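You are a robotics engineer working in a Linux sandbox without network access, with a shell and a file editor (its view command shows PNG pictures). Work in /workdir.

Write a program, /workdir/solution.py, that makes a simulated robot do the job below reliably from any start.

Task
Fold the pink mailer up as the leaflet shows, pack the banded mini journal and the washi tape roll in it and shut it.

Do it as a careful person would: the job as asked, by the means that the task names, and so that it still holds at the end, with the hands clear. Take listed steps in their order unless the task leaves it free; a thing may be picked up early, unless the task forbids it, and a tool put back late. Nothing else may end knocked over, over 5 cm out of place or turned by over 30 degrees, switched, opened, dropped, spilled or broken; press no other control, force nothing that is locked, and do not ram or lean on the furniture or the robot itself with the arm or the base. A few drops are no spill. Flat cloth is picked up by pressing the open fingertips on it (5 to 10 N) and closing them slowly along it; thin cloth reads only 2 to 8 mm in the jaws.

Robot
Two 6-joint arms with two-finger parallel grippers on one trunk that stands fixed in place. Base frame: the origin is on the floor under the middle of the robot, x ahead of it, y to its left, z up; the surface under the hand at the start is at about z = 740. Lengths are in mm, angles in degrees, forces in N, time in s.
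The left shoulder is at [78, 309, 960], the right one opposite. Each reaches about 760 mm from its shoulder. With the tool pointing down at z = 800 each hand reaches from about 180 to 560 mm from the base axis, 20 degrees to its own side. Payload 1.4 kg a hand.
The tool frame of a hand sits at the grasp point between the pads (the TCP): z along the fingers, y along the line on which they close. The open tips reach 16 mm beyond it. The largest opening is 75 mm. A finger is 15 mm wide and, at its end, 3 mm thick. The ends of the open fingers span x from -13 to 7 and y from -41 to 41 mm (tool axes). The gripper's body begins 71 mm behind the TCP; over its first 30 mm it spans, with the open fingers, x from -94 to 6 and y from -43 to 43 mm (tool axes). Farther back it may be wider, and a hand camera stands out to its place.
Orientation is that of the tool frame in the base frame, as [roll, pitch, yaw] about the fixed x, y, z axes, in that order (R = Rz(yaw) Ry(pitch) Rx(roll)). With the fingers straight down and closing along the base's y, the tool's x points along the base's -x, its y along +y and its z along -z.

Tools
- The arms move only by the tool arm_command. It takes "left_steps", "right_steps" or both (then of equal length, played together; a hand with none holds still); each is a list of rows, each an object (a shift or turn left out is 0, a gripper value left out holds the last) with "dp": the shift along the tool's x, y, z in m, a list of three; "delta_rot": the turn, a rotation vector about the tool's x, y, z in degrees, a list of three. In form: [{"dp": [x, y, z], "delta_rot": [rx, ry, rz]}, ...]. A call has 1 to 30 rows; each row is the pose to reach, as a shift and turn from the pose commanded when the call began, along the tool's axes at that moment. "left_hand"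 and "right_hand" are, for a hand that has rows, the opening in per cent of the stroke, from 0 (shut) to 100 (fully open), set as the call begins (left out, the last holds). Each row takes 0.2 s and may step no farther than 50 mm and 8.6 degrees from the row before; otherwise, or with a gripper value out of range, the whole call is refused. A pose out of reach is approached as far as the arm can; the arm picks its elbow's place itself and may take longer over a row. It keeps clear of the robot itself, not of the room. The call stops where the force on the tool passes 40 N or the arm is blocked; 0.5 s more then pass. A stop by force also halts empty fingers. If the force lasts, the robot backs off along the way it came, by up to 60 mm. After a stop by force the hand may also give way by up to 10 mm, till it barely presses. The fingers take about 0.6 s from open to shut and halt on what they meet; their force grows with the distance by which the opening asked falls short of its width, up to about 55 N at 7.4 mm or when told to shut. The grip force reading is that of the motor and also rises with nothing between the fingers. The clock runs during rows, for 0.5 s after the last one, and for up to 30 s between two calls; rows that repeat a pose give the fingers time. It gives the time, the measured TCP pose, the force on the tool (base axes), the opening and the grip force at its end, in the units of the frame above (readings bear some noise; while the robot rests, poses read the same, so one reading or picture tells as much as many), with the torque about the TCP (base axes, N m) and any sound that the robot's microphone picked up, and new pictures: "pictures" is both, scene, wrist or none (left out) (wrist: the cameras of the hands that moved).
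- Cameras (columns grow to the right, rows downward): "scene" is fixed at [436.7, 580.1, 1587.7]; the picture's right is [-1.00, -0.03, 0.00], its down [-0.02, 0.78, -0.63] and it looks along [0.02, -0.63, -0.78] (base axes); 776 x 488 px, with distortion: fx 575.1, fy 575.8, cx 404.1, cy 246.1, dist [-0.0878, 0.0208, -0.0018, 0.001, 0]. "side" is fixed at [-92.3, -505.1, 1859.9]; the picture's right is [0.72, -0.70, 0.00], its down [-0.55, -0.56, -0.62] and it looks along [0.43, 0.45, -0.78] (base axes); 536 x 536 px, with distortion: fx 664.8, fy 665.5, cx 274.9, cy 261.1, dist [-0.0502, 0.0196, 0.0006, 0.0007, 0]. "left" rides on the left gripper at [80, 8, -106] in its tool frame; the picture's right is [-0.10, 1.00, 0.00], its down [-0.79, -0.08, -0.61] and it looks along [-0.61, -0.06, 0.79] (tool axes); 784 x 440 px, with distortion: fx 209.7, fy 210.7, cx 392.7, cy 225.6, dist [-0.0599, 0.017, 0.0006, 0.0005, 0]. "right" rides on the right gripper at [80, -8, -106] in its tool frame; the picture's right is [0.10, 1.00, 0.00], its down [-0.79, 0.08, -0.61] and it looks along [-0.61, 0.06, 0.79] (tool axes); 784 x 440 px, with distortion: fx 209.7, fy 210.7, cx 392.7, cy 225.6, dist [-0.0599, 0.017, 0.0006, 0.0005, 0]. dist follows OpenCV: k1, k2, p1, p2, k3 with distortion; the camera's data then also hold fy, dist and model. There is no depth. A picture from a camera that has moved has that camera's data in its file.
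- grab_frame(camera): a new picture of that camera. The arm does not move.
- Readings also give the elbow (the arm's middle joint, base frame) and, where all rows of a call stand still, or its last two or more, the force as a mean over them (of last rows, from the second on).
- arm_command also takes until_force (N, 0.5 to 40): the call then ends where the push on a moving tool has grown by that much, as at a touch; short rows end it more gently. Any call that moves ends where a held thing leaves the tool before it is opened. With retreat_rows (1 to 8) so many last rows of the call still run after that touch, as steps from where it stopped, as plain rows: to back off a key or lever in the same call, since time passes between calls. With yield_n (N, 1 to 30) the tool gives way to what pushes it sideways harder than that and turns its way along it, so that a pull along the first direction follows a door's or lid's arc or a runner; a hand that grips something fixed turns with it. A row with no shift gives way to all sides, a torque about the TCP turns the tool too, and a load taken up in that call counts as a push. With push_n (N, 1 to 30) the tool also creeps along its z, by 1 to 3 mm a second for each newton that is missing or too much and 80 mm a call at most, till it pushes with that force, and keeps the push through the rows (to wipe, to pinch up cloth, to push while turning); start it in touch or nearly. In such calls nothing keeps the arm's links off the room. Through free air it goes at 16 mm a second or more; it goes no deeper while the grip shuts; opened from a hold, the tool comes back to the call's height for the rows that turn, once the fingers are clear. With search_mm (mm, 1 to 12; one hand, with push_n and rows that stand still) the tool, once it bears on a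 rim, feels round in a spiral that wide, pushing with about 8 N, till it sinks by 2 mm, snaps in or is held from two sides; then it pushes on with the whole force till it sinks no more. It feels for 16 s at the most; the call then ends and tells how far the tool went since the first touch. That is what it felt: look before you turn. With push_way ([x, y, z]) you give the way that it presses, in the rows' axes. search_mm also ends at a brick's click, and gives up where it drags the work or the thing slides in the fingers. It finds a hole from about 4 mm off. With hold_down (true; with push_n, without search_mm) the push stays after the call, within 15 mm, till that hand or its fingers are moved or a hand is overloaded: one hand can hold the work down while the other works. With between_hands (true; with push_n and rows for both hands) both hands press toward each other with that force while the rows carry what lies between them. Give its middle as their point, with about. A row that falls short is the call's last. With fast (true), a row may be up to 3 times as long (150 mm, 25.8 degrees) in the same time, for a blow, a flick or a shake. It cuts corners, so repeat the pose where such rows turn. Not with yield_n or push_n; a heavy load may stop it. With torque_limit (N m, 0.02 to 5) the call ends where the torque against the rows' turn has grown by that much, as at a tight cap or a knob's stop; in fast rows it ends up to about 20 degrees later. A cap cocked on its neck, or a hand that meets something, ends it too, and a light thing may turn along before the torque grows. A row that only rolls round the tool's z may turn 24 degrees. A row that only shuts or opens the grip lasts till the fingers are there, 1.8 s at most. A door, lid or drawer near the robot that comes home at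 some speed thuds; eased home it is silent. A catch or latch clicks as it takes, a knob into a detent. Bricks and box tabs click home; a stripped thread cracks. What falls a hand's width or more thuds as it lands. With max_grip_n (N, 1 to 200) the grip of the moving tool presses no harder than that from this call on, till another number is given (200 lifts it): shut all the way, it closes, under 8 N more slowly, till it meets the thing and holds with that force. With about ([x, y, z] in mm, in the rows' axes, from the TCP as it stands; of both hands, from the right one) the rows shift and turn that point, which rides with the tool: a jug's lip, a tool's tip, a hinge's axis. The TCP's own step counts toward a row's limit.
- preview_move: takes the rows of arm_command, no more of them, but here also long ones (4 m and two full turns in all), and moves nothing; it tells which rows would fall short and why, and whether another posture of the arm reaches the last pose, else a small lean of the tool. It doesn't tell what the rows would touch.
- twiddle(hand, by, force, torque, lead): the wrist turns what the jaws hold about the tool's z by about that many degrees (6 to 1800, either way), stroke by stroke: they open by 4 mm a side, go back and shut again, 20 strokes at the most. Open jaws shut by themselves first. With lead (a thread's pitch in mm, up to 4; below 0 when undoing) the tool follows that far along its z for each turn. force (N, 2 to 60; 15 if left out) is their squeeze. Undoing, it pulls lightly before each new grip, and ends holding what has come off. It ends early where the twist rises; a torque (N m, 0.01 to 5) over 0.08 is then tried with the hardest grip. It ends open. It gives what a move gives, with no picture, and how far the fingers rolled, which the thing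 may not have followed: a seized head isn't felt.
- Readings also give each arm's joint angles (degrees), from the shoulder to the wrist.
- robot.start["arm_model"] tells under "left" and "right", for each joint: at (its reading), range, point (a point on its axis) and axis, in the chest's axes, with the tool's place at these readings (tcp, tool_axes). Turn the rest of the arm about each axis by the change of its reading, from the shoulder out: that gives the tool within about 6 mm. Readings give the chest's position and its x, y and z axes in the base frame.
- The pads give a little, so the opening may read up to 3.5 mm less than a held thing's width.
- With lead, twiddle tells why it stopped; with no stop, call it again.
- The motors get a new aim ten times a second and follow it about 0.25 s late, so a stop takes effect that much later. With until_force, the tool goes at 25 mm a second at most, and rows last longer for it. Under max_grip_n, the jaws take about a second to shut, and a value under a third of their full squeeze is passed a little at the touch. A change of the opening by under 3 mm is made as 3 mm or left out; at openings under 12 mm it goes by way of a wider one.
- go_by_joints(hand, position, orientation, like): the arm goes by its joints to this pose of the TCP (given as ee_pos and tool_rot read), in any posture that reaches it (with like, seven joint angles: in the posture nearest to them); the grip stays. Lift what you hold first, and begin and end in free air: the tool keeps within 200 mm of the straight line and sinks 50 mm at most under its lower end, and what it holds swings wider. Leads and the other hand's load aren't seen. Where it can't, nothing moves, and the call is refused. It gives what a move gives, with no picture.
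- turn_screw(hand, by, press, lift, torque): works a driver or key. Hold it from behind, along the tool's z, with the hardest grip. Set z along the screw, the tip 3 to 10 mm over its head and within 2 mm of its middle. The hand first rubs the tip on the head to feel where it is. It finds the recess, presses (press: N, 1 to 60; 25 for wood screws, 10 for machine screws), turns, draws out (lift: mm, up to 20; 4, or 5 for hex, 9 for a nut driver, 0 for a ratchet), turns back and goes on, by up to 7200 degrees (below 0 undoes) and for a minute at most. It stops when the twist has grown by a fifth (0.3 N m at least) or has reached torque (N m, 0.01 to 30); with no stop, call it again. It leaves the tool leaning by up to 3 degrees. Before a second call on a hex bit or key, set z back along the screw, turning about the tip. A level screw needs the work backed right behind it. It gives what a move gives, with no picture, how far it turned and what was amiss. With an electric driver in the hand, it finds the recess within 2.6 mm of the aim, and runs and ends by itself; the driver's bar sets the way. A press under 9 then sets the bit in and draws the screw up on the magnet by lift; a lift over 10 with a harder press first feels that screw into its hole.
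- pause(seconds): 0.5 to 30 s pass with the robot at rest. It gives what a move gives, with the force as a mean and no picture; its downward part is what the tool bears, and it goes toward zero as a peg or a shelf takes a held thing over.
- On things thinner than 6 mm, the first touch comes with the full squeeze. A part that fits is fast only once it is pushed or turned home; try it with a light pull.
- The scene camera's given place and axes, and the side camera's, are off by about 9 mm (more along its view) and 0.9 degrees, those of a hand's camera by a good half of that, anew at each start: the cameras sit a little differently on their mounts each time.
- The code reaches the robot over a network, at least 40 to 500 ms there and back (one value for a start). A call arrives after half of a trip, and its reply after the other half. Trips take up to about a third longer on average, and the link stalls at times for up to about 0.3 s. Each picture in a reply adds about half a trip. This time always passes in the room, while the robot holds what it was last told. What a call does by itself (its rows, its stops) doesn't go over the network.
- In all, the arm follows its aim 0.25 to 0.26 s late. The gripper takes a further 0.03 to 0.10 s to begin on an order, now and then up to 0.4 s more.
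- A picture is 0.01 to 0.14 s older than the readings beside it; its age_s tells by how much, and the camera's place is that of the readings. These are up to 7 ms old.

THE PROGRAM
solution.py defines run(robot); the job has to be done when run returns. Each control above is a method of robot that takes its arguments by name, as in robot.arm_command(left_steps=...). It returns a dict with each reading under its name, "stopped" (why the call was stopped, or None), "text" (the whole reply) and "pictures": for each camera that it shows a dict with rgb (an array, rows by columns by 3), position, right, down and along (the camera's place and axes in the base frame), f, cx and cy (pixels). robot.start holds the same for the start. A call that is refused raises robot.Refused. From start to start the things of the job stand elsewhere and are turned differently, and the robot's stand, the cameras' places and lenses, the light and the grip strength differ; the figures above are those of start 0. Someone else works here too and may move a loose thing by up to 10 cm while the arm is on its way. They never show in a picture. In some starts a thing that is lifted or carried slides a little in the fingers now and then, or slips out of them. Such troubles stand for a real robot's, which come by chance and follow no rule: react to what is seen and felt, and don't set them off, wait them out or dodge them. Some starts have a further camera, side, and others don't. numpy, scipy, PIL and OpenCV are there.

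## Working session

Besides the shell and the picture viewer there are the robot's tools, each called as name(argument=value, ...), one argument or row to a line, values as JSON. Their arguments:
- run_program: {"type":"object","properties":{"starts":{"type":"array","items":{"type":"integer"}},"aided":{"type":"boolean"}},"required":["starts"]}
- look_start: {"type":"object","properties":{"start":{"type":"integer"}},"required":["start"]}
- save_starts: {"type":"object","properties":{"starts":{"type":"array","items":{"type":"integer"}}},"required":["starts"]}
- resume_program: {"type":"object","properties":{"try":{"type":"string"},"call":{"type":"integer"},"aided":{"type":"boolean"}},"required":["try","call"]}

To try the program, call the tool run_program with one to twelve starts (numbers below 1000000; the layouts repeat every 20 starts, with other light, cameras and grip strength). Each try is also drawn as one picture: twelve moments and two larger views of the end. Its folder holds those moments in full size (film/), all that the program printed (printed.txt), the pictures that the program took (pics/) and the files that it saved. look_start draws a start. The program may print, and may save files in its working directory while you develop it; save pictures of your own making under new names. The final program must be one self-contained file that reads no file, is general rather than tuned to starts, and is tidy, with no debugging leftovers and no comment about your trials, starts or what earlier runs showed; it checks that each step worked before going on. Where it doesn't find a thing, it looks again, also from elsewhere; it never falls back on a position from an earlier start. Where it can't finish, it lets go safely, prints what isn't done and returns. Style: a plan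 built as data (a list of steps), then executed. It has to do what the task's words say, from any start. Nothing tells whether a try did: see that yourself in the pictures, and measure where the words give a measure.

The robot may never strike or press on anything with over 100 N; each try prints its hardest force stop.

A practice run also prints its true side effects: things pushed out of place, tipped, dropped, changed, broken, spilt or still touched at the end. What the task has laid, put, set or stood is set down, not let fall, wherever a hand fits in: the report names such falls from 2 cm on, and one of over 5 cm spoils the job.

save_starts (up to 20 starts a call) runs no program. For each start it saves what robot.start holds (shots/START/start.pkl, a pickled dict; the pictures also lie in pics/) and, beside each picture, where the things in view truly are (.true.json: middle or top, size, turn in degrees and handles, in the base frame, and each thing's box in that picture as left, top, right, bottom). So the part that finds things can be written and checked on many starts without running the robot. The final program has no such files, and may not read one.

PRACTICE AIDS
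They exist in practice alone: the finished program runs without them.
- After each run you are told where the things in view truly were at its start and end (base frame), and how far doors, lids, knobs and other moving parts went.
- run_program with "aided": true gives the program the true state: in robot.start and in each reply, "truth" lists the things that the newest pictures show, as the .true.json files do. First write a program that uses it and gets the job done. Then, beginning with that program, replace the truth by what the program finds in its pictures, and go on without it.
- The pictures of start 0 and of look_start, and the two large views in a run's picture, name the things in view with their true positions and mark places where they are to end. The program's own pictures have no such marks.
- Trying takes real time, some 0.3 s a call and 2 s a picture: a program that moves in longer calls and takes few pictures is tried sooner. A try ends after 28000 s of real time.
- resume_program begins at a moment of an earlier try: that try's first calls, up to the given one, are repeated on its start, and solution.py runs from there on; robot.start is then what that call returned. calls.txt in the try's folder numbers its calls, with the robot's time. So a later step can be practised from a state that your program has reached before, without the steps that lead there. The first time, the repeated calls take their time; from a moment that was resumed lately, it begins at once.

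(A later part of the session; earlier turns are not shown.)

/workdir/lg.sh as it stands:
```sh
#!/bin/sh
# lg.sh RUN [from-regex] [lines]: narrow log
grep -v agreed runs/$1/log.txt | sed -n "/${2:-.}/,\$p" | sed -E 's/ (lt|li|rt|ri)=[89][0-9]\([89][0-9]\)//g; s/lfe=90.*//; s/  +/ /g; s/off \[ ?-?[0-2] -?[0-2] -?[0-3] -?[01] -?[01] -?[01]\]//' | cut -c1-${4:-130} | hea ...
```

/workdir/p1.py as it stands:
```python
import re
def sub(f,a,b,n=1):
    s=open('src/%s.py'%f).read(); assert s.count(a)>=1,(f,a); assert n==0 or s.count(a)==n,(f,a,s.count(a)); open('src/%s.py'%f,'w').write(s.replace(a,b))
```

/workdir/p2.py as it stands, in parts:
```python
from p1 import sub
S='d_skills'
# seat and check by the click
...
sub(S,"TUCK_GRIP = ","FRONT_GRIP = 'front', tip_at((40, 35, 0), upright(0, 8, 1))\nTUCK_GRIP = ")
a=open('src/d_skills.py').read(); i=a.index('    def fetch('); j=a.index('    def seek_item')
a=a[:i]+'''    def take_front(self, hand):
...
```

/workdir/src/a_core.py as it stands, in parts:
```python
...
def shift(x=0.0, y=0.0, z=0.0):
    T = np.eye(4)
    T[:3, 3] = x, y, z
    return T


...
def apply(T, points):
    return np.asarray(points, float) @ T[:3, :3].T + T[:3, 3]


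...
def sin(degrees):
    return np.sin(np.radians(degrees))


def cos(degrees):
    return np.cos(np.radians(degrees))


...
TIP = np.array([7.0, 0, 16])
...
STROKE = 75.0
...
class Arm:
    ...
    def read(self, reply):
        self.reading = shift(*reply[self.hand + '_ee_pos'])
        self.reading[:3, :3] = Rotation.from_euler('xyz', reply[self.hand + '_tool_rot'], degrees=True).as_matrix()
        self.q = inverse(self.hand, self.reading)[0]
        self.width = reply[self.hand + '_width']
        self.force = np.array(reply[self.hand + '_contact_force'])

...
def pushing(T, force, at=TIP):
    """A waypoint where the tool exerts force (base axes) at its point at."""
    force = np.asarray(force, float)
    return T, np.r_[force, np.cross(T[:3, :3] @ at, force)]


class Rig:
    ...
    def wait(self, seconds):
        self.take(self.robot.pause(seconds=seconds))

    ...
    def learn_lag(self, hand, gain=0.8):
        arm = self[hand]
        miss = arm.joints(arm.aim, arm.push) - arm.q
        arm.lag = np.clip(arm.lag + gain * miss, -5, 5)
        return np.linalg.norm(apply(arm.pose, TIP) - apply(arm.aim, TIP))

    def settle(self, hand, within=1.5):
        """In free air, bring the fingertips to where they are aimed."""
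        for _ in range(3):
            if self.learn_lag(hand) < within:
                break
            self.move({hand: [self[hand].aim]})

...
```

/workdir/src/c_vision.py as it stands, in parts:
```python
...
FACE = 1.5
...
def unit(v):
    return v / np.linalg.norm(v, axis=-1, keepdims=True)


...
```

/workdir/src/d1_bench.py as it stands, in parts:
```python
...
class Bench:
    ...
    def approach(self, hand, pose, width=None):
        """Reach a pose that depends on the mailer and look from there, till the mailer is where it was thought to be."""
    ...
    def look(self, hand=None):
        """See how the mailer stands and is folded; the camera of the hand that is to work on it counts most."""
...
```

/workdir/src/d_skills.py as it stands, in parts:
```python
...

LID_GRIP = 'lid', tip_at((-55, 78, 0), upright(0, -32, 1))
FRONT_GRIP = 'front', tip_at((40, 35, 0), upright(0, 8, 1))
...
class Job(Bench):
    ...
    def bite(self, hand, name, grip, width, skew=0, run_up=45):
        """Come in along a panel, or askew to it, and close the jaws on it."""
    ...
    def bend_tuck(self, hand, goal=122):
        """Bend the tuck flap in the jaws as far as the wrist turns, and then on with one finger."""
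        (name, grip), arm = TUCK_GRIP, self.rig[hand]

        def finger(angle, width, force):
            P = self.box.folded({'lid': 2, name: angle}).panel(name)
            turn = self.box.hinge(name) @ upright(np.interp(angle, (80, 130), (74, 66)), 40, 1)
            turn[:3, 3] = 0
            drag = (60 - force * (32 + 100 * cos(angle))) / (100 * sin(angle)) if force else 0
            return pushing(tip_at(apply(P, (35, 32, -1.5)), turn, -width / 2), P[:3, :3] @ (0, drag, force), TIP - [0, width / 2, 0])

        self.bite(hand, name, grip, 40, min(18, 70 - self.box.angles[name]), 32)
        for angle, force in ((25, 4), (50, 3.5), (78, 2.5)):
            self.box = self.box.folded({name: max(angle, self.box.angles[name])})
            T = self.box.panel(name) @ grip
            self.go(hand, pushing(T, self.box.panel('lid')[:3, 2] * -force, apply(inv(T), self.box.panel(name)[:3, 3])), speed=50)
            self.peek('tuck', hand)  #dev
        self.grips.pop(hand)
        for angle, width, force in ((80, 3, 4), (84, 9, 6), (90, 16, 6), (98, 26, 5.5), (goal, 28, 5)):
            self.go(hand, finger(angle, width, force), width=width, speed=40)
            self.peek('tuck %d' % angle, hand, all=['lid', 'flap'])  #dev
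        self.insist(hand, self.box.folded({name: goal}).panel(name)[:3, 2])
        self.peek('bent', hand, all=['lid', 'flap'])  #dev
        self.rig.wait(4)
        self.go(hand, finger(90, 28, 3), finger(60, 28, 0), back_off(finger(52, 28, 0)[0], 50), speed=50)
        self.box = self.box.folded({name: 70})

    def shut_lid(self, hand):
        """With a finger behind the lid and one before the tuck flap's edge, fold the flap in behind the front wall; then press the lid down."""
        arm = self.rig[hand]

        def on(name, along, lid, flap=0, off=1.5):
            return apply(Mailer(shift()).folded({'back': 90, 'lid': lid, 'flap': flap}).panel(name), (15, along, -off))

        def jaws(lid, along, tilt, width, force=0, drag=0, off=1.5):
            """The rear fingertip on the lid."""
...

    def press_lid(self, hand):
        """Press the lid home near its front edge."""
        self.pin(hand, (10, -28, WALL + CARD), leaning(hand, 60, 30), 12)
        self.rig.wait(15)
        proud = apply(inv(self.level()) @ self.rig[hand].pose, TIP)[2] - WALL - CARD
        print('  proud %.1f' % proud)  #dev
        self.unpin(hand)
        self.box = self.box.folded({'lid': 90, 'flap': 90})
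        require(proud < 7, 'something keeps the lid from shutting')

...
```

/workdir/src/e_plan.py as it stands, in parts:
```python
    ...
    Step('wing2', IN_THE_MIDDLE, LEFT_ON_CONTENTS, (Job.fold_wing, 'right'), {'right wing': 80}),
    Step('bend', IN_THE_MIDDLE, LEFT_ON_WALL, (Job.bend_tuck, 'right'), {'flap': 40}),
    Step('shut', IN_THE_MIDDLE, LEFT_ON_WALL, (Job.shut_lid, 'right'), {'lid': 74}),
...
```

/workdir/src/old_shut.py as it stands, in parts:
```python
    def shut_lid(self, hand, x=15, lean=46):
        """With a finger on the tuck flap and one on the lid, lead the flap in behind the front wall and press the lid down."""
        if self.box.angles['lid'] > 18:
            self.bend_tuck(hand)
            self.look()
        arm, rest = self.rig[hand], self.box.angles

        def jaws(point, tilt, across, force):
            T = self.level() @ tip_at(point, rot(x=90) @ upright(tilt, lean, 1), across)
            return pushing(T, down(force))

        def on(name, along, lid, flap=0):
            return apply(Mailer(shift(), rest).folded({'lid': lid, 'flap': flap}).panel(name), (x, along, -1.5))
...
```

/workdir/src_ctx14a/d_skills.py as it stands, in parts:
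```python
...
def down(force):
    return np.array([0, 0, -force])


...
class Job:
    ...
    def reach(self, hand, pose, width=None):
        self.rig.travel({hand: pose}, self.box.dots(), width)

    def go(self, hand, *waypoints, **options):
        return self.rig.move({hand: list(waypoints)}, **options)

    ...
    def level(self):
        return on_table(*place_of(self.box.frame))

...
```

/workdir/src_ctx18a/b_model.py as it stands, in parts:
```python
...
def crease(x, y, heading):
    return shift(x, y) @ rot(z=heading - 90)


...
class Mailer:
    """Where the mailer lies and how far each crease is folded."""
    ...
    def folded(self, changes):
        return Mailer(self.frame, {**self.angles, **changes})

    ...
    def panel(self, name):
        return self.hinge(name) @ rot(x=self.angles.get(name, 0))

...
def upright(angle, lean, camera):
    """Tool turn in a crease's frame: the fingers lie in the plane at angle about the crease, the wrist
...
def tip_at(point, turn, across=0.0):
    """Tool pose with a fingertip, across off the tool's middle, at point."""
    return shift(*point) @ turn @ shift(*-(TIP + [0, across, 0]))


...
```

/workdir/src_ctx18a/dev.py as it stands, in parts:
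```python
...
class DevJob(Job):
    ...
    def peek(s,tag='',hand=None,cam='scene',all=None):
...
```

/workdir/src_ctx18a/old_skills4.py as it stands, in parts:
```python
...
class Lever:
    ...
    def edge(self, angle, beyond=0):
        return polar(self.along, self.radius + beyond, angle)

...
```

```bash
cd /workdir; ./lg.sh 129_start46
```

```text
 792 look 4 rw  
 798 pinned lw=89(92) rw=91(95)  | err [-0.6 1.1 1.2] F [-0.9 -1.6 6. ] w 10.2
 800 pinned lw=89(92) rw=91(95)  | err [ 1.9 2. -0.3] F [-1.6 1.3 13.6] w 10.8
 805 look 4 rw rw=91(96) 
 808 astride lid=53 flap=47 | err [ 0.2 -0.3 -0.8] F [ 0.4 -0.2 0.7] w 74.7
 810 lean 54 lid=55 flap=47 | err [ 0.1 0.5 -3.2] F [-0.5 1. 1.3] w 74.7
 812 fold 53 56 64 lid=53 flap=58 | err [ 2.5 5.3 -0.4] F [0.5 0.8 4.1] w 65.4
 814 fold 52 68 66 lid=55 flap=62 | err [2.5 2.6 1.6] F [ 1. -1. 4.] w 64.8
 816 fold 51 80 65 lid=55 flap=67 | err [ 2.5 -1.2 3. ] F [ 1.1 -0.9 4. ] w 64.5
817 STOP stopped in row 2 (right hand): the held thing left the tool; the comma
 822 fold 50 92 63 lid=49 flap=81 off [ 1 3 -1 0 0 0] | err [-0.1 2.9 4.2] F [ 2.9 -2.2 4.8] w 63.3
 824 fold 50 104 59 lid=46 flap=94 off [ 1 3 -1 0 0 0] | err [-1.3 5.6 6.6] F [ 3. -1.9 4.2] w 60.0
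 826 fold 50 116 54 lid=41 flap=107 off [ 0 3 -1 0 0 0] | err [-3.1 7.3 8.6] F [ 3.4 -1.7 6. ] w 54.6
 828 in 56 lid=34 flap=115 off [ 0 3 -1 0 0 -1] | err [-3.7 16. 14.1] F [-1.4 4.4 2.6] w 48.6
 830 in 62 lid=34 flap=114 off [ 0 3 -1 0 0 -1] | err [-3.9 16.6 15.2] F [1. 4.4 4.2] w 48.9
831 STOP ('stopped in row 3 (right hand): the arm was blocked; the commanded pose is now the measured one', [422.1, 76.6, 852.7], 
 835 in 67 lid=32 flap=119 off [ 3 3 0 0 0 -2] | err [0.8 1. 0.2] F [-0.5 0.5 -0.1] w 47.1
836 STOP ('stopped in row 9 (right hand): the arm was blocked; the commanded pose is now the measured one', [424.1, 75.3, 855.6], 
 840 down 69 lid=32 flap=120 off [ 4 2 0 0 0 -2] | err [0.3 0.2 0. ] F [-0.7 1. -0.8] w 47.1
841 STOP ('stopped in row 10 (right hand): the arm was blocked; the commanded pose is now the measured one', [426.3, 78.5, 864.5],
844 STOP stopped in row 4 (right hand): the held thing left the tool; the comma
 848 down 72 lid=30 flap=91 off [ 6 13 0 0 0 0] | err [0.4 0.3 0. ] F [ 0.5 0.5 -0.2] w 56.1
 850 down 84 lid=31 flap=74 off [ 6 12 -1 0 0 0] | err [-3. 38.5 40.5] F [ 7.9 -1.1 17.1] w 65.1
851 STOP ('stopped in row 6 (right hand): the arm was blocked; the commanded pose is now the measured one', [440.2, 83.1, 856.8], 
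852 STOP stopped (right hand): the held thing left the tool; the commanded pose
 855 down lid=32 flap=91 off [ 7 26 -1 0 0 3] | err [-0.1 -0.2 0. ] F [-0.3 0.3 0.2] w 61.8
 858 shut lid=20 flap=89 off [ 12 -27 -1 0 0 3] | err [-2.1 18.8 3.9] F [-1.8 4.5 0.7] w 62.4
 862 look 5 rw  JUMP [-26.1 -13.2 2.5] 
shut: not folded far enough: lid
MARK 862 TROUBLE shut t=1138 [400 77 -86 -1 0 0] front=89 back=93 lid=18 flap=90 
863 STOP stopped in row 2 (right hand): the held thing left the tool; the comma
864 STOP stopped (right hand): the held thing left the tool; the commanded pose
 876 look 26 lo front=90(96) back=90(79) off [ -1 -2 11 -14 0 0] JUMP [-34.3 -29. 6.6] 
 route lack -3 [ 1.1 171.3 181.3 123.6] [ 82.1 138.2 145.1 296.4]
 882 look 2 front 
```

```bash
cd /workdir; ls runs/129_start46/pics | grep png | tr '\n' ' ' | cut -c1-900; grep -n "STOP (" runs/129_start46/log.txt | cut -c1-420 | head -2
```

```text
840_side.png 843_scene.png 844_right.png 845_left.png 846_side.png 852_scene.png 854_scene.png 856_scene.png 857_right.png 858_left.png 859_side.png 862_scene.png 864_scene.png 866_scene.png 868_scene.png 870_scene.png 876_scene.png 878_scene.png 880_scene.png 882_scene.png 884_scene.png 889_scene.png 894_scene.png 902_scene.png 904_scene.png 909_scene.png 912_scene.png 913_scene.png 914_right.png 915_left.png 916_side.png 927_scene.png 928_right.png 929_left.png 930_side.png 933_scene.png 934_right.png 935_left.png 936_side.png 
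18:831 STOP ('stopped in row 3 (right hand): the arm was blocked; the commanded pose is now the measured one', [422.1, 76.6, 852.7], [1.1, 0.0, 1.6], [46.0, 30.6, 0.0, 117.9, -25.5, 78.1, -50.1])
22:836 STOP ('stopped in row 9 (right hand): the arm was blocked; the commanded pose is now the measured one', [424.1, 75.3, 855.6], [0.2, -0.6, -1.3], [46.2, 30.4, 0.0, 118.2, -26.0, 79.5, -50.2])
```

```bash
cd /workdir; python3 - <<'E'
import cv2,numpy as np
ims=[cv2.resize(cv2.imread('runs/129_start46/pics/%d_scene.png'%n)[110:330,270:480],None,fx=1.8,fy=1.8,interpolation=cv2.INTER_CUBIC) for n in (866,878,884,889)]
cv2.imwrite('v/m.png',np.hstack(ims))
E
sed -n '826,836p' runs/129_start46/calls.txt | cut -c1-200
```

```text
826 1081.4 s grab_frame
827 1082.9 s arm_command
828 1082.9 s grab_frame
829 1084.2 s arm_command
830 1084.2 s grab_frame
831 1086.0 s arm_command
832 1086.8 s go_by_joints
833 1087.5 s go_by_joints
834 1088.9 s arm_command
835 1089.0 s grab_frame
836 1092.4 s arm_command
```

View /workdir/v/m.png

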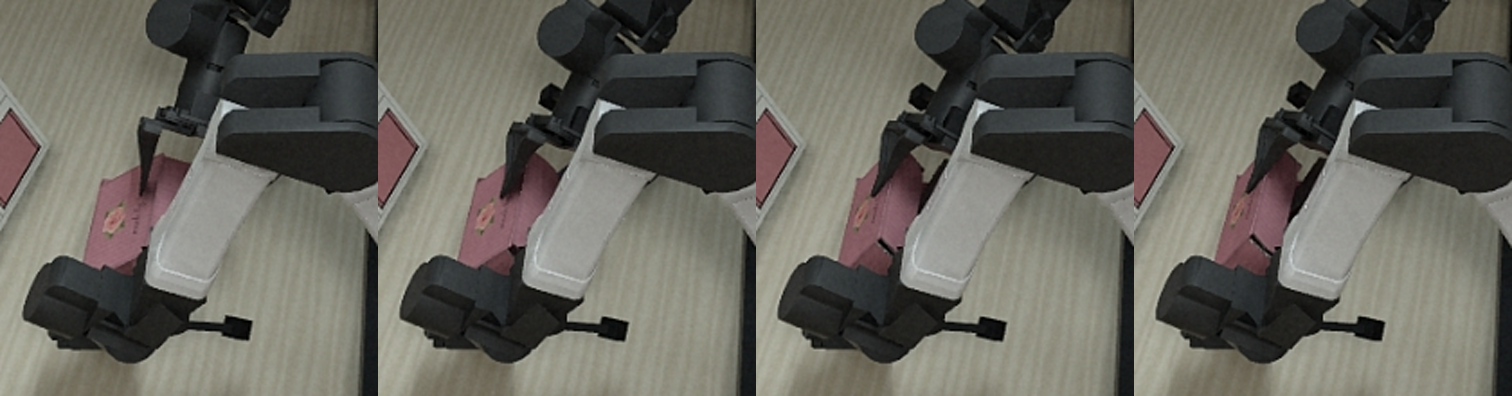

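```bash
cd /workdir; cat > q1.py <<'E'
s=open('src/d_skills.py').read()
a=s.index("    def shut_lid("); b=s.index("    def press_lid(")
s=s[:a]+'''    def crimp_tuck(self, hand):
        """Bend the tuck flap of a half shut lid anew, between a fingertip on the lid and a pad against the flap's edge."""
        def jaws(lid, flap, up=0, width=None):
            rear = on_lid('lid', 78, lid)
            _, y, z = rear - on_lid('flap', 51.5, lid, flap)
            width = width or np.sqrt(y * y + z * z - 13 ** 2)
            turn = upright(90 + np.degrees(np.arctan2(z, y) + np.arcsin(13 / np.hypot(y, z))), 46, 1)
            return self.level() @ shift(z=up) @ tip_at(rear, turn, -width / 2), width

        self.approach(hand, lambda: jaws(self.box.angles['lid'], self.box.angles['flap'], 32, STROKE)[0], STROKE)
        lid, flap = self.box.angles['lid'], self.box.angles['flap']
        self.go(hand, jaws(lid, flap, 8, STROKE)[0], speed=40)
        self.rig.settle(hand, 1)
        self.go(hand, jaws(max(lid, 50), flap, 0, STROKE)[0], speed=30, dwell=1)
        self.peek('lean', hand, all=['lid', 'flap'])  #dev
        for angles in ((52, max(flap, 58)), (50, 72), (46, 86), (40, 100), (34, 112), (28, 124), (24, 134)):
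            pose, width = jaws(*angles)
            self.go(hand, pose, width=width, max_grip_n=20, speed=30, dwell=2)
            self.peek('crimp %s %.0f' % (angles, width), hand, all=['lid', 'flap'])  #dev
        self.rig.wait(10)
        self.go(hand, jaws(36, 85, 0, STROKE)[0], width=STROKE, max_grip_n=200, speed=40, dwell=1)
        self.go(hand, jaws(36, 85, 40, STROKE)[0], speed=50)
        self.box = self.box.folded({'lid': 40, 'flap': 76})
        self.look(hand)

    def shut_lid(self, hand):
        """With a finger on the tuck flap and one on the lid, lead the flap in behind the front wall and press the lid down."""
        if self.box.angles['lid'] > 18 and self.box.angles['flap'] < 66:
            self.crimp_tuck(hand)
        arm, rest = self.rig[hand], self.box.angles

        def jaws(point, tilt, across, force):
            return pushing(self.level() @ tip_at(point, upright(90 + tilt, 46, 1), across), self.level()[:3, :3] @ force, TIP + [0, across, 0])

        def astride(lid, flap, force, off=0):
            """A lid that has been shut before gives no resistance, so the flap is then pushed toward the lid's crease."""
            slack, lid = rest['lid'] > max(lid, 18), max(lid, rest['lid'])
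            tilt, point = max(-12, lid + flap / 2 - 90), on_lid('flap', 35, lid, flap)
            width = min(48, (35 * sin(flap) + 1.5 * (1 - cos(flap))) / cos(lid - tilt)) + 5 * (slack and flap < 100)
            push = (force + 1.5) * unit(on_lid('lid', 0, 0) - point) if slack else down(force)
            return jaws(point + (0, 0, off), tilt, width / 2, push), width

        def on_top(lid, tilt, width, force, off=0):
            return jaws(on_lid('lid', 67, lid) + (0, 0, off), tilt, -width / 2, down(force))

        (ready, _), width = astride(rest['lid'], rest['flap'], 0, 25)
        self.reach(hand, ready, width)
        self.look(hand)
        self.go(hand, astride(rest['lid'], rest['flap'], 0, 8)[0], speed=40)
        self.rig.settle(hand, 1)
        free = arm.lag.copy()
        for row in ((6, 70, 2), (9, 80, 3.5), (13, 90, 4.5), (20, 99, 5), (30, 106, 5), (42, 112, 4.5), (52, 115, 4), (60, 116, 4), (67, 115, 4)):
            if row[1] > rest['flap']:
                pose, width = astride(*row)
                self.go(hand, pose, width=width, max_grip_n=200, speed=35)
                self.rig.learn_lag(hand, 0.6)
                self.peek('tuck %s' % (row,), hand, all=['lid', 'flap'])  #dev
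        for row in ((69, 27, 44, 3), (72, 12, 56, 4), (84, 0, 62, 5)):
            self.go(hand, on_top(*row), width=row[2], speed=25)
            self.peek('down %d' % row[0], hand, all=['lid', 'flap'])  #dev
        arm.lag = free
        self.go(hand, on_top(92, 0, 62, 10), speed=14, dwell=2)
        self.peek('down', hand, all=['lid', 'flap'])  #dev
        self.rig.wait(20)
        self.box = self.box.folded({'lid': 90, 'flap': 90})
        self.go(hand, on_top(90, 0, 62, 0), on_top(90, 0, 62, 0, 50), speed=40)
        self.peek('shut', hand, all=['lid', 'flap'])  #dev

'''+s[b:]
s=s.replace('''LID_GRIP = ''','''def on_lid(name, along, lid, flap=0):
    """A point on the outside of the lid or its tuck flap at these angles, in the mailer's frame."""
    return apply(Mailer(shift()).folded({'back': 90, 'lid': lid, 'flap': flap}).panel(name), (15, along, -FACE))


LID_GRIP = ''',1)
open('src/d_skills.py','w').write(s)
from p1 import sub
sub('e_plan',"{'flap': 40}","{'flap': 52}")
sub('d_skills','''        self.bite(hand, name, grip, 40, min(18''','''        if self.box.angles['lid'] > 18:
            return self.crimp_tuck(hand)
        self.bite(hand, name, grip, 40, min(18''')
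E
python3 q1.py;  ./go.sh 126_start46 786 shut end "bend shut press" "CHEAT=False;ATTEMPTS=1"
```

```text
(no output)
```

resume_program(
  try="126_start46",
  call=786,
  aided=true,
)

```text
start 46: the program ran to its end; ended at 1163 s after 103 calls; force stops 0; side effects: none; picture: runs/130_start46/film.png
truly, at the start (base frame, mm): pink mailer middle [235.0, 214.0, 741.0], turned -99.0 degrees; banded mini journal middle [289.0, -144.0, 752.0], turned 150.0 degrees; pink mailer inside top [239.0, 214.0, 743.0], turned -99.0 degrees; washi tape roll middle [342.0, -66.0, 752.0], turned -34.0 degrees; pink mailer left back ear middle [329.0, 309.0, 741.0], turned to 0.0 degrees (shut 90.0, open 0.0); pink mailer left outer wall middle [253.0, 331.0, 741.0], turned to -0.0 degrees (shut 90.0, open 0.0); pink mailer left wall top middle [257.0, 363.0, 741.0], turned to -0.0 degrees (shut 90.0, open 0.0); pink mailer left inner wall middle [262.0, 394.0, 741.0], turned to -0.0 degrees (shut 90.0, open 0.0); pink mailer left lid wing middle [408.0, 288.0, 741.0], turned to 0.0 degrees (shut 90.0, open 0.0); pink mailer back wall middle [315.0, 202.0, 741.0], turned to -0.0 degrees (shut 90.0, open 0.0); pink mailer left front ear middle [173.0, 332.0, 741.0], turned to -0.0 degrees (shut 90.0, open 0.0); pink mailer lid middle [393.0, 191.0, 741.0], turned to -0.0 degrees (shut 90.0, open 0.0); pink mailer front wall middle [156.0, 226.0, 741.0], turned to 0.0 degrees (shut 90.0, open 0.0); pink mailer tuck flap middle [467.0, 179.0, 741.0], turned to -0.0 degrees (shut 90.0, open 0.0); pink mailer right back ear middle [297.0, 96.0, 741.0], turned to 0.0 degrees (shut 90.0, open 0.0); order board middle [311.0, -111.0, 742.0], turned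 146.0 degrees
truly, at the end (base frame, mm): pink mailer middle [435.0, 93.0, 741.0], turned -84.0 degrees; banded mini journal middle [431.0, 121.0, 751.0], turned 97.0 degrees; pink mailer inside top [439.0, 93.0, 743.0], turned -84.0 degrees; washi tape roll middle [415.0, 57.0, 751.0], turned -72.0 degrees; pink mailer left lid wing middle [425.0, 170.0, 814.0], turned to 89.2 degrees (shut 90.0, open 0.0); pink mailer left wall top middle [426.0, 178.0, 799.0], turned to 94.0 degrees (shut 90.0, open 0.0); pink mailer right lid wing middle [441.0, 17.0, 814.0], turned to 91.1 degrees (shut 90.0, open 0.0); pink mailer right wall top middle [444.0, 8.0, 799.0], turned to 91.9 degrees (shut 90.0, open 0.0); order board middle [311.0, -111.0, 742.0], turned 146.0 degrees; pink mailer left outer wall middle [426.0, 181.0, 771.0], turned to 89.5 degrees (shut 90.0, open 0.0); pink mailer right outer wall middle [444.0, 5.0, 771.0], turned to 89.5 degrees (shut 90.0, open 0.0); pink mailer tuck flap middle [383.0, 88.0, 851.0], turned to 59.9 degrees (shut 90.0, open 0.0); pink mailer lid middle [446.0, 94.0, 830.0], turned to 51.4 degrees (shut 90.0, open 0.0); pink mailer front wall middle [384.0, 88.0, 770.0], turned to 90.7 degrees (shut 90.0, open 0.0); pink mailer back wall middle [486.0, 98.0, 771.0], turned to 90.9 degrees (shut 90.0, open 0.0); mailer leaflet middle [706.0, 89.0, 873.0], turned -100.0 degrees
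truly, parts that move: pink mailer left back ear turns from 90 (shut) to 0 (open) degrees: 0 at the start, 0 to 0 on the way, 0 at the end; pink mailer left outer wall turns from 90 (shut) to 0 (open) degrees: -0 at the start, -0 to 90.4 on the way, 89.5 at the end; pink mailer left wall top turns from 90 (shut) to 0 (open) degrees: -0 at the start, -0 to 94.1 on the way, 94 at the end; pink mailer left inner wall turns from 90 (shut) to 0 (open) degrees: -0 at the start, -0 to 85.4 on the way, 85.3 at the end; pink mailer left lid wing turns from 90 (shut) to 0 (open) degrees: 0 at the start, 0 to 90.2 on the way, 89.2 at the end; pink mailer back wall turns from 90 (shut) to 0 (open) degrees: -0 at the start, -0 to 91.3 on the way, 90.9 at the end; pink mailer left front ear turns from 90 (shut) to 0 (open) degrees: -0 at the start, -0 to 90 on the way, 89.4 at the end; pink mailer lid turns from 90 (shut) to 0 (open) degrees: -0 at the start, -0 to 86 on the way, 51.4 at the end
LEFT shut ['shut'] 0 cheats 0 clicks 125s
```

```bash
cd /workdir; ./lg.sh 130_start46
```

```text
 792 look 4 rw  
 797 pinned lw=89(92) rw=91(95)  | err [-0.5 -0.6 0.8] F [-0.3 -4.9 7. ] w 10.5
 799 pinned lw=89(92) rw=91(95)  | err [ 1.7 0.7 -0.5] F [-2.4 1.8 13.6] w 11.1
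 804 look 5 rw rw=91(97) 
 810 lean lid=53 flap=47 | err [-0.8 0.4 3.1] F [0.7 0.6 0.2] w 74.7
 812 crimp (52, 58) 66 lid=52 flap=58 | err [-1.4 -0.9 2. ] F [ 1.2 -0.3 2. ] w 64.8
813 STOP stopped in row 4 (right hand): the held thing left the tool; the comma
 818 crimp (50, 72) 62 lid=52 flap=67  | err [-0.2 -2. -0.5] F [ 1.2 -0.5 1.3] w 62.4
 820 crimp (46, 86) 58 lid=48 flap=82  | err [-0.3 -1. 0.7] F [ 0.2 -0.6 1. ] w 58.2
 822 crimp (40, 100) 53 lid=41 flap=96  | err [-0.3 -0.8 2. ] F [ 0.7 -0.3 0.9] w 53.1
 824 crimp (34, 112) 48 lid=40 flap=103  | err [ 0.2 -4.9 -1.4] F [ 2.4 -1.6 1.6] w 51.9
 826 crimp (28, 124) 43 lid=38 flap=114 off [1 3 0 0 0 0] | err [ 0.2 -4.7 -2.6] F [ 1.8 -1.4 2.1] w 51.9
 828 crimp (24, 134) 39 lid=36 flap=125 off [1 3 0 0 0 0] | err [-0.6 -4.9 -2.4] F [ 2.1 -1. 1.3] w 51.6
 835 look 3 rfe  
 840 look 3 rw rw=91(95) 
 844 tuck (9, 80, 3.5) lid=46 flap=100 | err [ 2.3 14.4 -1.1] F [ 0.3 -5.4 1.2] w 52.8
 846 tuck (13, 90, 4.5) lid=51 flap=106 | err [ 2. 8.6 -5. ] F [-2.1 0.9 2. ] w 52.8
 848 tuck (20, 99, 5) lid=51 flap=107 | err [ 1.9 5.8 -1.2] F [-1.9 -0.3 1.6] w 52.8
 850 tuck (30, 106, 5) lid=52 flap=107 off [-1 4 -1 0 0 3] | err [2.6 7. 0.1] F [-1.1 -0.6 1.5] w 45.0
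 852 tuck (42, 112, 4.5) lid=54 flap=104 off [-1 5 -1 0 0 4] | err [ 2.7 1.9 -1.4] F [-0.8 0.1 1.2] w 42.3
 854 tuck (52, 115, 4) lid=81 flap=74 off [-2 5 -1 0 0 4] | err [ 6.7 -30.3 -22.2] F [-1.9 3.8 0.3] w 39.3
 856 tuck (60, 116, 4) lid=79 flap=74 off [-2 5 -1 0 0 4] | err [ 4.5 -16.3 -14.9] F [-2.2 2.2 -0.4] w 39.3
 858 tuck (67, 115, 4) lid=78 flap=76 off [-2 5 0 0 0 4] | err [ 2.1 -10.9 -7.1] F [ 1.4 -0.5 0.6] w 39.3
 860 down 69 lid=75 flap=76 off [-2 5 -1 0 0 4] | err [-0.3 -2.3 -3.1] F [ 0.5 -2. -0.3] w 44.4
 862 down 72 lid=70 flap=74 off [-1 5 -1 0 0 4] | err [-2.3 3.7 3.6] F [ 3.2 -3.6 1.3] w 56.4
 864 down 84 lid=82 flap=73 off [-2 5 -1 0 0 4] | err [-1.8 6.4 2.3] F [ 2.8 -4.8 2.4] w 62.4
 866 down lid=86 flap=55 off [-2 5 -1 0 0 4] | err [-1.3 7.9 6.2] F [ 0.3 -0.2 11.1] w 62.4
 869 shut lid=59 flap=60 off [-1 5 -1 0 0 4] | err [ 0.8 -0.2 -7. ] F [ 1. -0.3 -2.7] w 62.4
 873 look 4 rw rw=91(97)  
shut: not folded far enough: lid
MARK 873 TROUBLE shut t=1144 [436 89 -84 0 0 -1] front=92 back=92 lid=58 flap=61 
 883 look 5 rw rw=91(96)  
 889 look 4 rw rw=91(96)  
```

```bash
cd /workdir && ls && cat mk.sh go.sh && wc -l src/*.py && cat src/e_plan.py
```

```text
D2.pkl
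a2.py
a2b.py
a3.py
box.py
c1.py
c2.py
c3.py
c4.py
c5.py
cal0.pkl
cal13.pkl
common.py
dry.py
e.py
e1.py
e10.py
e11.py
e12.py
e13.py
e14.py
e15.py
e16.py
e17.py
e18.py
e19.py
e2.py
e20.py
e21.py
e22.py
e23.py
e24.py
e25.py
e26.py
e27.py
e28.py
e29.py
e3.py
e30.py
e31.py
e32.py
e33.py
e34.py
e35.py
e36.py
e37.py
e4.py
e5.py
e6.py
e7.py
e8.py
e9.py
err0.pkl
err13.pkl
explib.py
feas.py
feas2.py
g1.py
geo.py
go.sh
guardS.pkl
kin.py
l1.py
l10.py
l2.py
l3.py
l4.py
l5.py
l6.py
l7.py
l8.py
l9.py
lay.py
layouts.pkl
lg.sh
lib0.py
mk.sh
mont.py
o1.py
o10.py
o11.py
o2.py
o3.py
o4.py
o5.py
o6.py
o7.py
o8.py
o9.py
ol.py
opt.py
p1.py
p2.py
p3.py
p4.py
pics
plan.py
prof.py
q1.py
q2.py
r.py
rect.py
runs
s1.py
s10.py
s11.py
s12.py
s13.py
s14.py
s15.py
s16.py
s17.py
s18.py
s19.py
s2.py
s20.py
s21.py
s22.py
s3.py
s4.py
s5.py
s6.py
s7.py
s8.py
s9.py
scan.py
scoopkeys.pkl
shots
solution.py
src
src_ctx12
src_ctx13a
src_ctx14a
src_ctx15a
src_ctx16a
src_ctx17a
src_ctx18a
src_ctx7
src_ctx9
start0
t1.py
t2.py
t3.py
t4.py
v
v1.py
vis0.py
vlib.py
w1.py
w2.py
w3.py
w4.py
w5.py
w6.py
x1.py
x10.py
x2.py
x3.py
x4.py
x5.py
x6.py
x7.py
x8.py
x9.py
xl.py
y1.py
y2.py
y3.py
z1.py
z10.py
z11.py
z2.py
z3.py
z4.py
z5.py
z6.py
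z7.py
z8.py
z9.py
#!/bin/sh
cd /workdir; cat src/a_core.py src/b_model.py src/c_vision.py src/c2_eyes.py src/c3_push.py src/d1_bench.py src/d_skills.py src/e_plan.py src/dev.py $1 > solution.py; python3 -c "import solution"
#!/bin/sh
# go.sh TRY CALL first last [PEEK steps] [extra python]
cd /workdir
if [ "$1" = "-" ]; then st=None; else st="('$1',$2)"; fi
printf "PEEK='$5'\n$6\ndef run(robot): play(robot,$st,'$3','$4')\n" > e.py; ./mk.sh e.py
   403 src/a_core.py
   128 src/b_model.py
    92 src/c2_eyes.py
    76 src/c3_push.py
   422 src/c_vision.py
   171 src/d1_bench.py
   844 src/d_skills.py
   106 src/dev.py
    94 src/e_plan.py
    19 src/old_nick.py
    44 src/old_pry.py
    41 src/old_shut.py
   212 src/old_skills4.py
  2652 total


# ---------------------------------------------------------------- the plan
# A step's place is how the mailer is brought to where the hands can work on it, and its hold how one hand keeps it
# there. Place, hold and action are each a method of Job with its arguments. folds are the least angles that the
# creases must be seen to have afterwards.

Step = namedtuple('Step', 'title place hold action folds')

LINED_UP = Job.line_up,
ON_THE_LEFT = Job.fetch, 378, 205, -89
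IN_THE_MIDDLE = Job.fetch, 405, 92, -88

BY_FLAP = Job.take_flap, 'left'
BY_LID = Job.steady_back, 'left', 378, 200, -88
FLAT_ON_TABLE = Job.pin_floor, 'right', *SCOOP_PIN
LEFT_ON_FLOOR = Job.pin_floor, 'left', -30, -21, 45
RIGHT_ON_FLOOR = Job.pin_floor, 'right', 33, -15, 57, 37
LEFT_ON_WALL = Job.pin_wall, 'left'
LEFT_ON_CONTENTS = Job.pin_contents, 'left', 68, 30, 31
RIGHT_ON_CONTENTS = Job.pin_contents, 'right', 80, 41, 29

PLAN = [
    Step('survey', None, None, (Job.survey,), {}),
    Step('scoop1', LINED_UP, FLAT_ON_TABLE, (Job.crease_flap, 'left'), {'left top': 32}),
    Step('back', None, BY_FLAP, (Job.twist_wall, 'back'), {'back': 58}),
    Step('front', None, BY_FLAP, (Job.twist_wall, 'front'), {'front': 66}),
    Step('rbe', ON_THE_LEFT, LEFT_ON_FLOOR, (Job.poke_ear, 'right', 'back'), {'right back ear': 68}),
    Step('rfe', ON_THE_LEFT, LEFT_ON_FLOOR, (Job.poke_ear, 'right', 'front'), {'right front ear': 68}),
    Step('scoop2', ON_THE_LEFT, LEFT_ON_FLOOR, (Job.prepare_wall, 'right'), {'right top': 30, 'right outer': 10}),
    Step('stand', ON_THE_LEFT, LEFT_ON_FLOOR, (Job.stand_wall, 'right'), {'right outer': 36}),
    Step('roll', None, BY_LID, (Job.roll_right_wall,), {'right outer': 85, 'right inner': 80}),
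    Step('lean', IN_THE_MIDDLE, RIGHT_ON_FLOOR, (Job.lean_lid, 'left'), {}),
    Step('lbe', IN_THE_MIDDLE, RIGHT_ON_FLOOR, (Job.poke_ear, 'left', 'back'), {'left back ear': 68}),
    Step('lfe', IN_THE_MIDDLE, RIGHT_ON_FLOOR, (Job.poke_ear, 'left', 'front'), {'left front ear': 68}),
    Step('lift', IN_THE_MIDDLE, RIGHT_ON_FLOOR, (Job.prepare_wall, 'left'), {'left outer': 10}),
    Step('stand2', IN_THE_MIDDLE, RIGHT_ON_FLOOR, (Job.stand_wall, 'left'), {'left outer': 36}),
    Step('roll2', IN_THE_MIDDLE, RIGHT_ON_FLOOR, (Job.roll_wall, 'left'), {'left outer': 85, 'left inner': 80}),
    Step('pack1', IN_THE_MIDDLE, None, (Job.pack, 'tape'), {}),
    Step('pack2', IN_THE_MIDDLE, None, (Job.pack, 'journal'), {}),
    Step('wing1', IN_THE_MIDDLE, RIGHT_ON_CONTENTS, (Job.fold_wing, 'left'), {'left wing': 80}),
    Step('wing2', IN_THE_MIDDLE, LEFT_ON_CONTENTS, (Job.fold_wing, 'right'), {'right wing': 80}),
    Step('bend', IN_THE_MIDDLE, LEFT_ON_WALL, (Job.bend_tuck, 'right'), {'flap': 52}),
    Step('shut', IN_THE_MIDDLE, LEFT_ON_WALL, (Job.shut_lid, 'right'), {'lid': 74}),
    Step('press', None, None, (Job.press_lid, 'right'), {'lid': 84}),
    Step('end', None, None, (Job.wait_clear,), {'lid': 84}),
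]
ATTEMPTS = 4


def shortfall(job, step):
    """The creases that are not folded as far as the step asks."""
    return [name for name, least in step.folds.items() if job.box.angles[name] < least]


def perform(job, step):
    if step.place:
        step.place[0](job, *step.place[1:])
    if step.hold != job.hold:
        job.change_hold(step.hold)
    step.action[0](job, *step.action[1:])
    job.look()
    require(not shortfall(job, step), 'not folded far enough: ' + ', '.join(shortfall(job, step)))


def execute(job, plan):
    """Do the steps in turn. After trouble, go back to any whose folds have sprung open. Gives the steps that are not done."""
    waiting, troubles, upset, mishaps = list(plan), Counter(), False, (Trouble, job.rig.robot.Refused)
    while waiting and max(troubles.values(), default=0) < ATTEMPTS:
        try:
            if upset:
                job.regroup()
                job.mark('regrouped')  #dev
                recent = plan[max(0, plan.index(waiting[0]) - 4):-1]
                waiting = [step for step in recent if (shortfall(job, step) if step.folds else step in waiting)] + plan[-1:]
            upset = False
            job.step = waiting[0].title  #dev
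            perform(job, waiting[0])
            job.mark(waiting[0].title)  #dev
            del waiting[0]
        except mishaps as trouble:
            print('%s: %s' % (waiting[0].title, trouble))
            job.mark('TROUBLE ' + waiting[0].title); job.troubles.append(waiting[0].title)  #dev
            troubles[waiting[0].title] += 1
            upset = True
    if upset:
        with suppress(*mishaps):
            job.regroup()
    return waiting


def run(robot):
    undone = execute(Job(robot), PLAN)
    print('Not done: ' + '; '.join(step.title for step in undone) if undone else 'The mailer is folded, packed and shut.')
```

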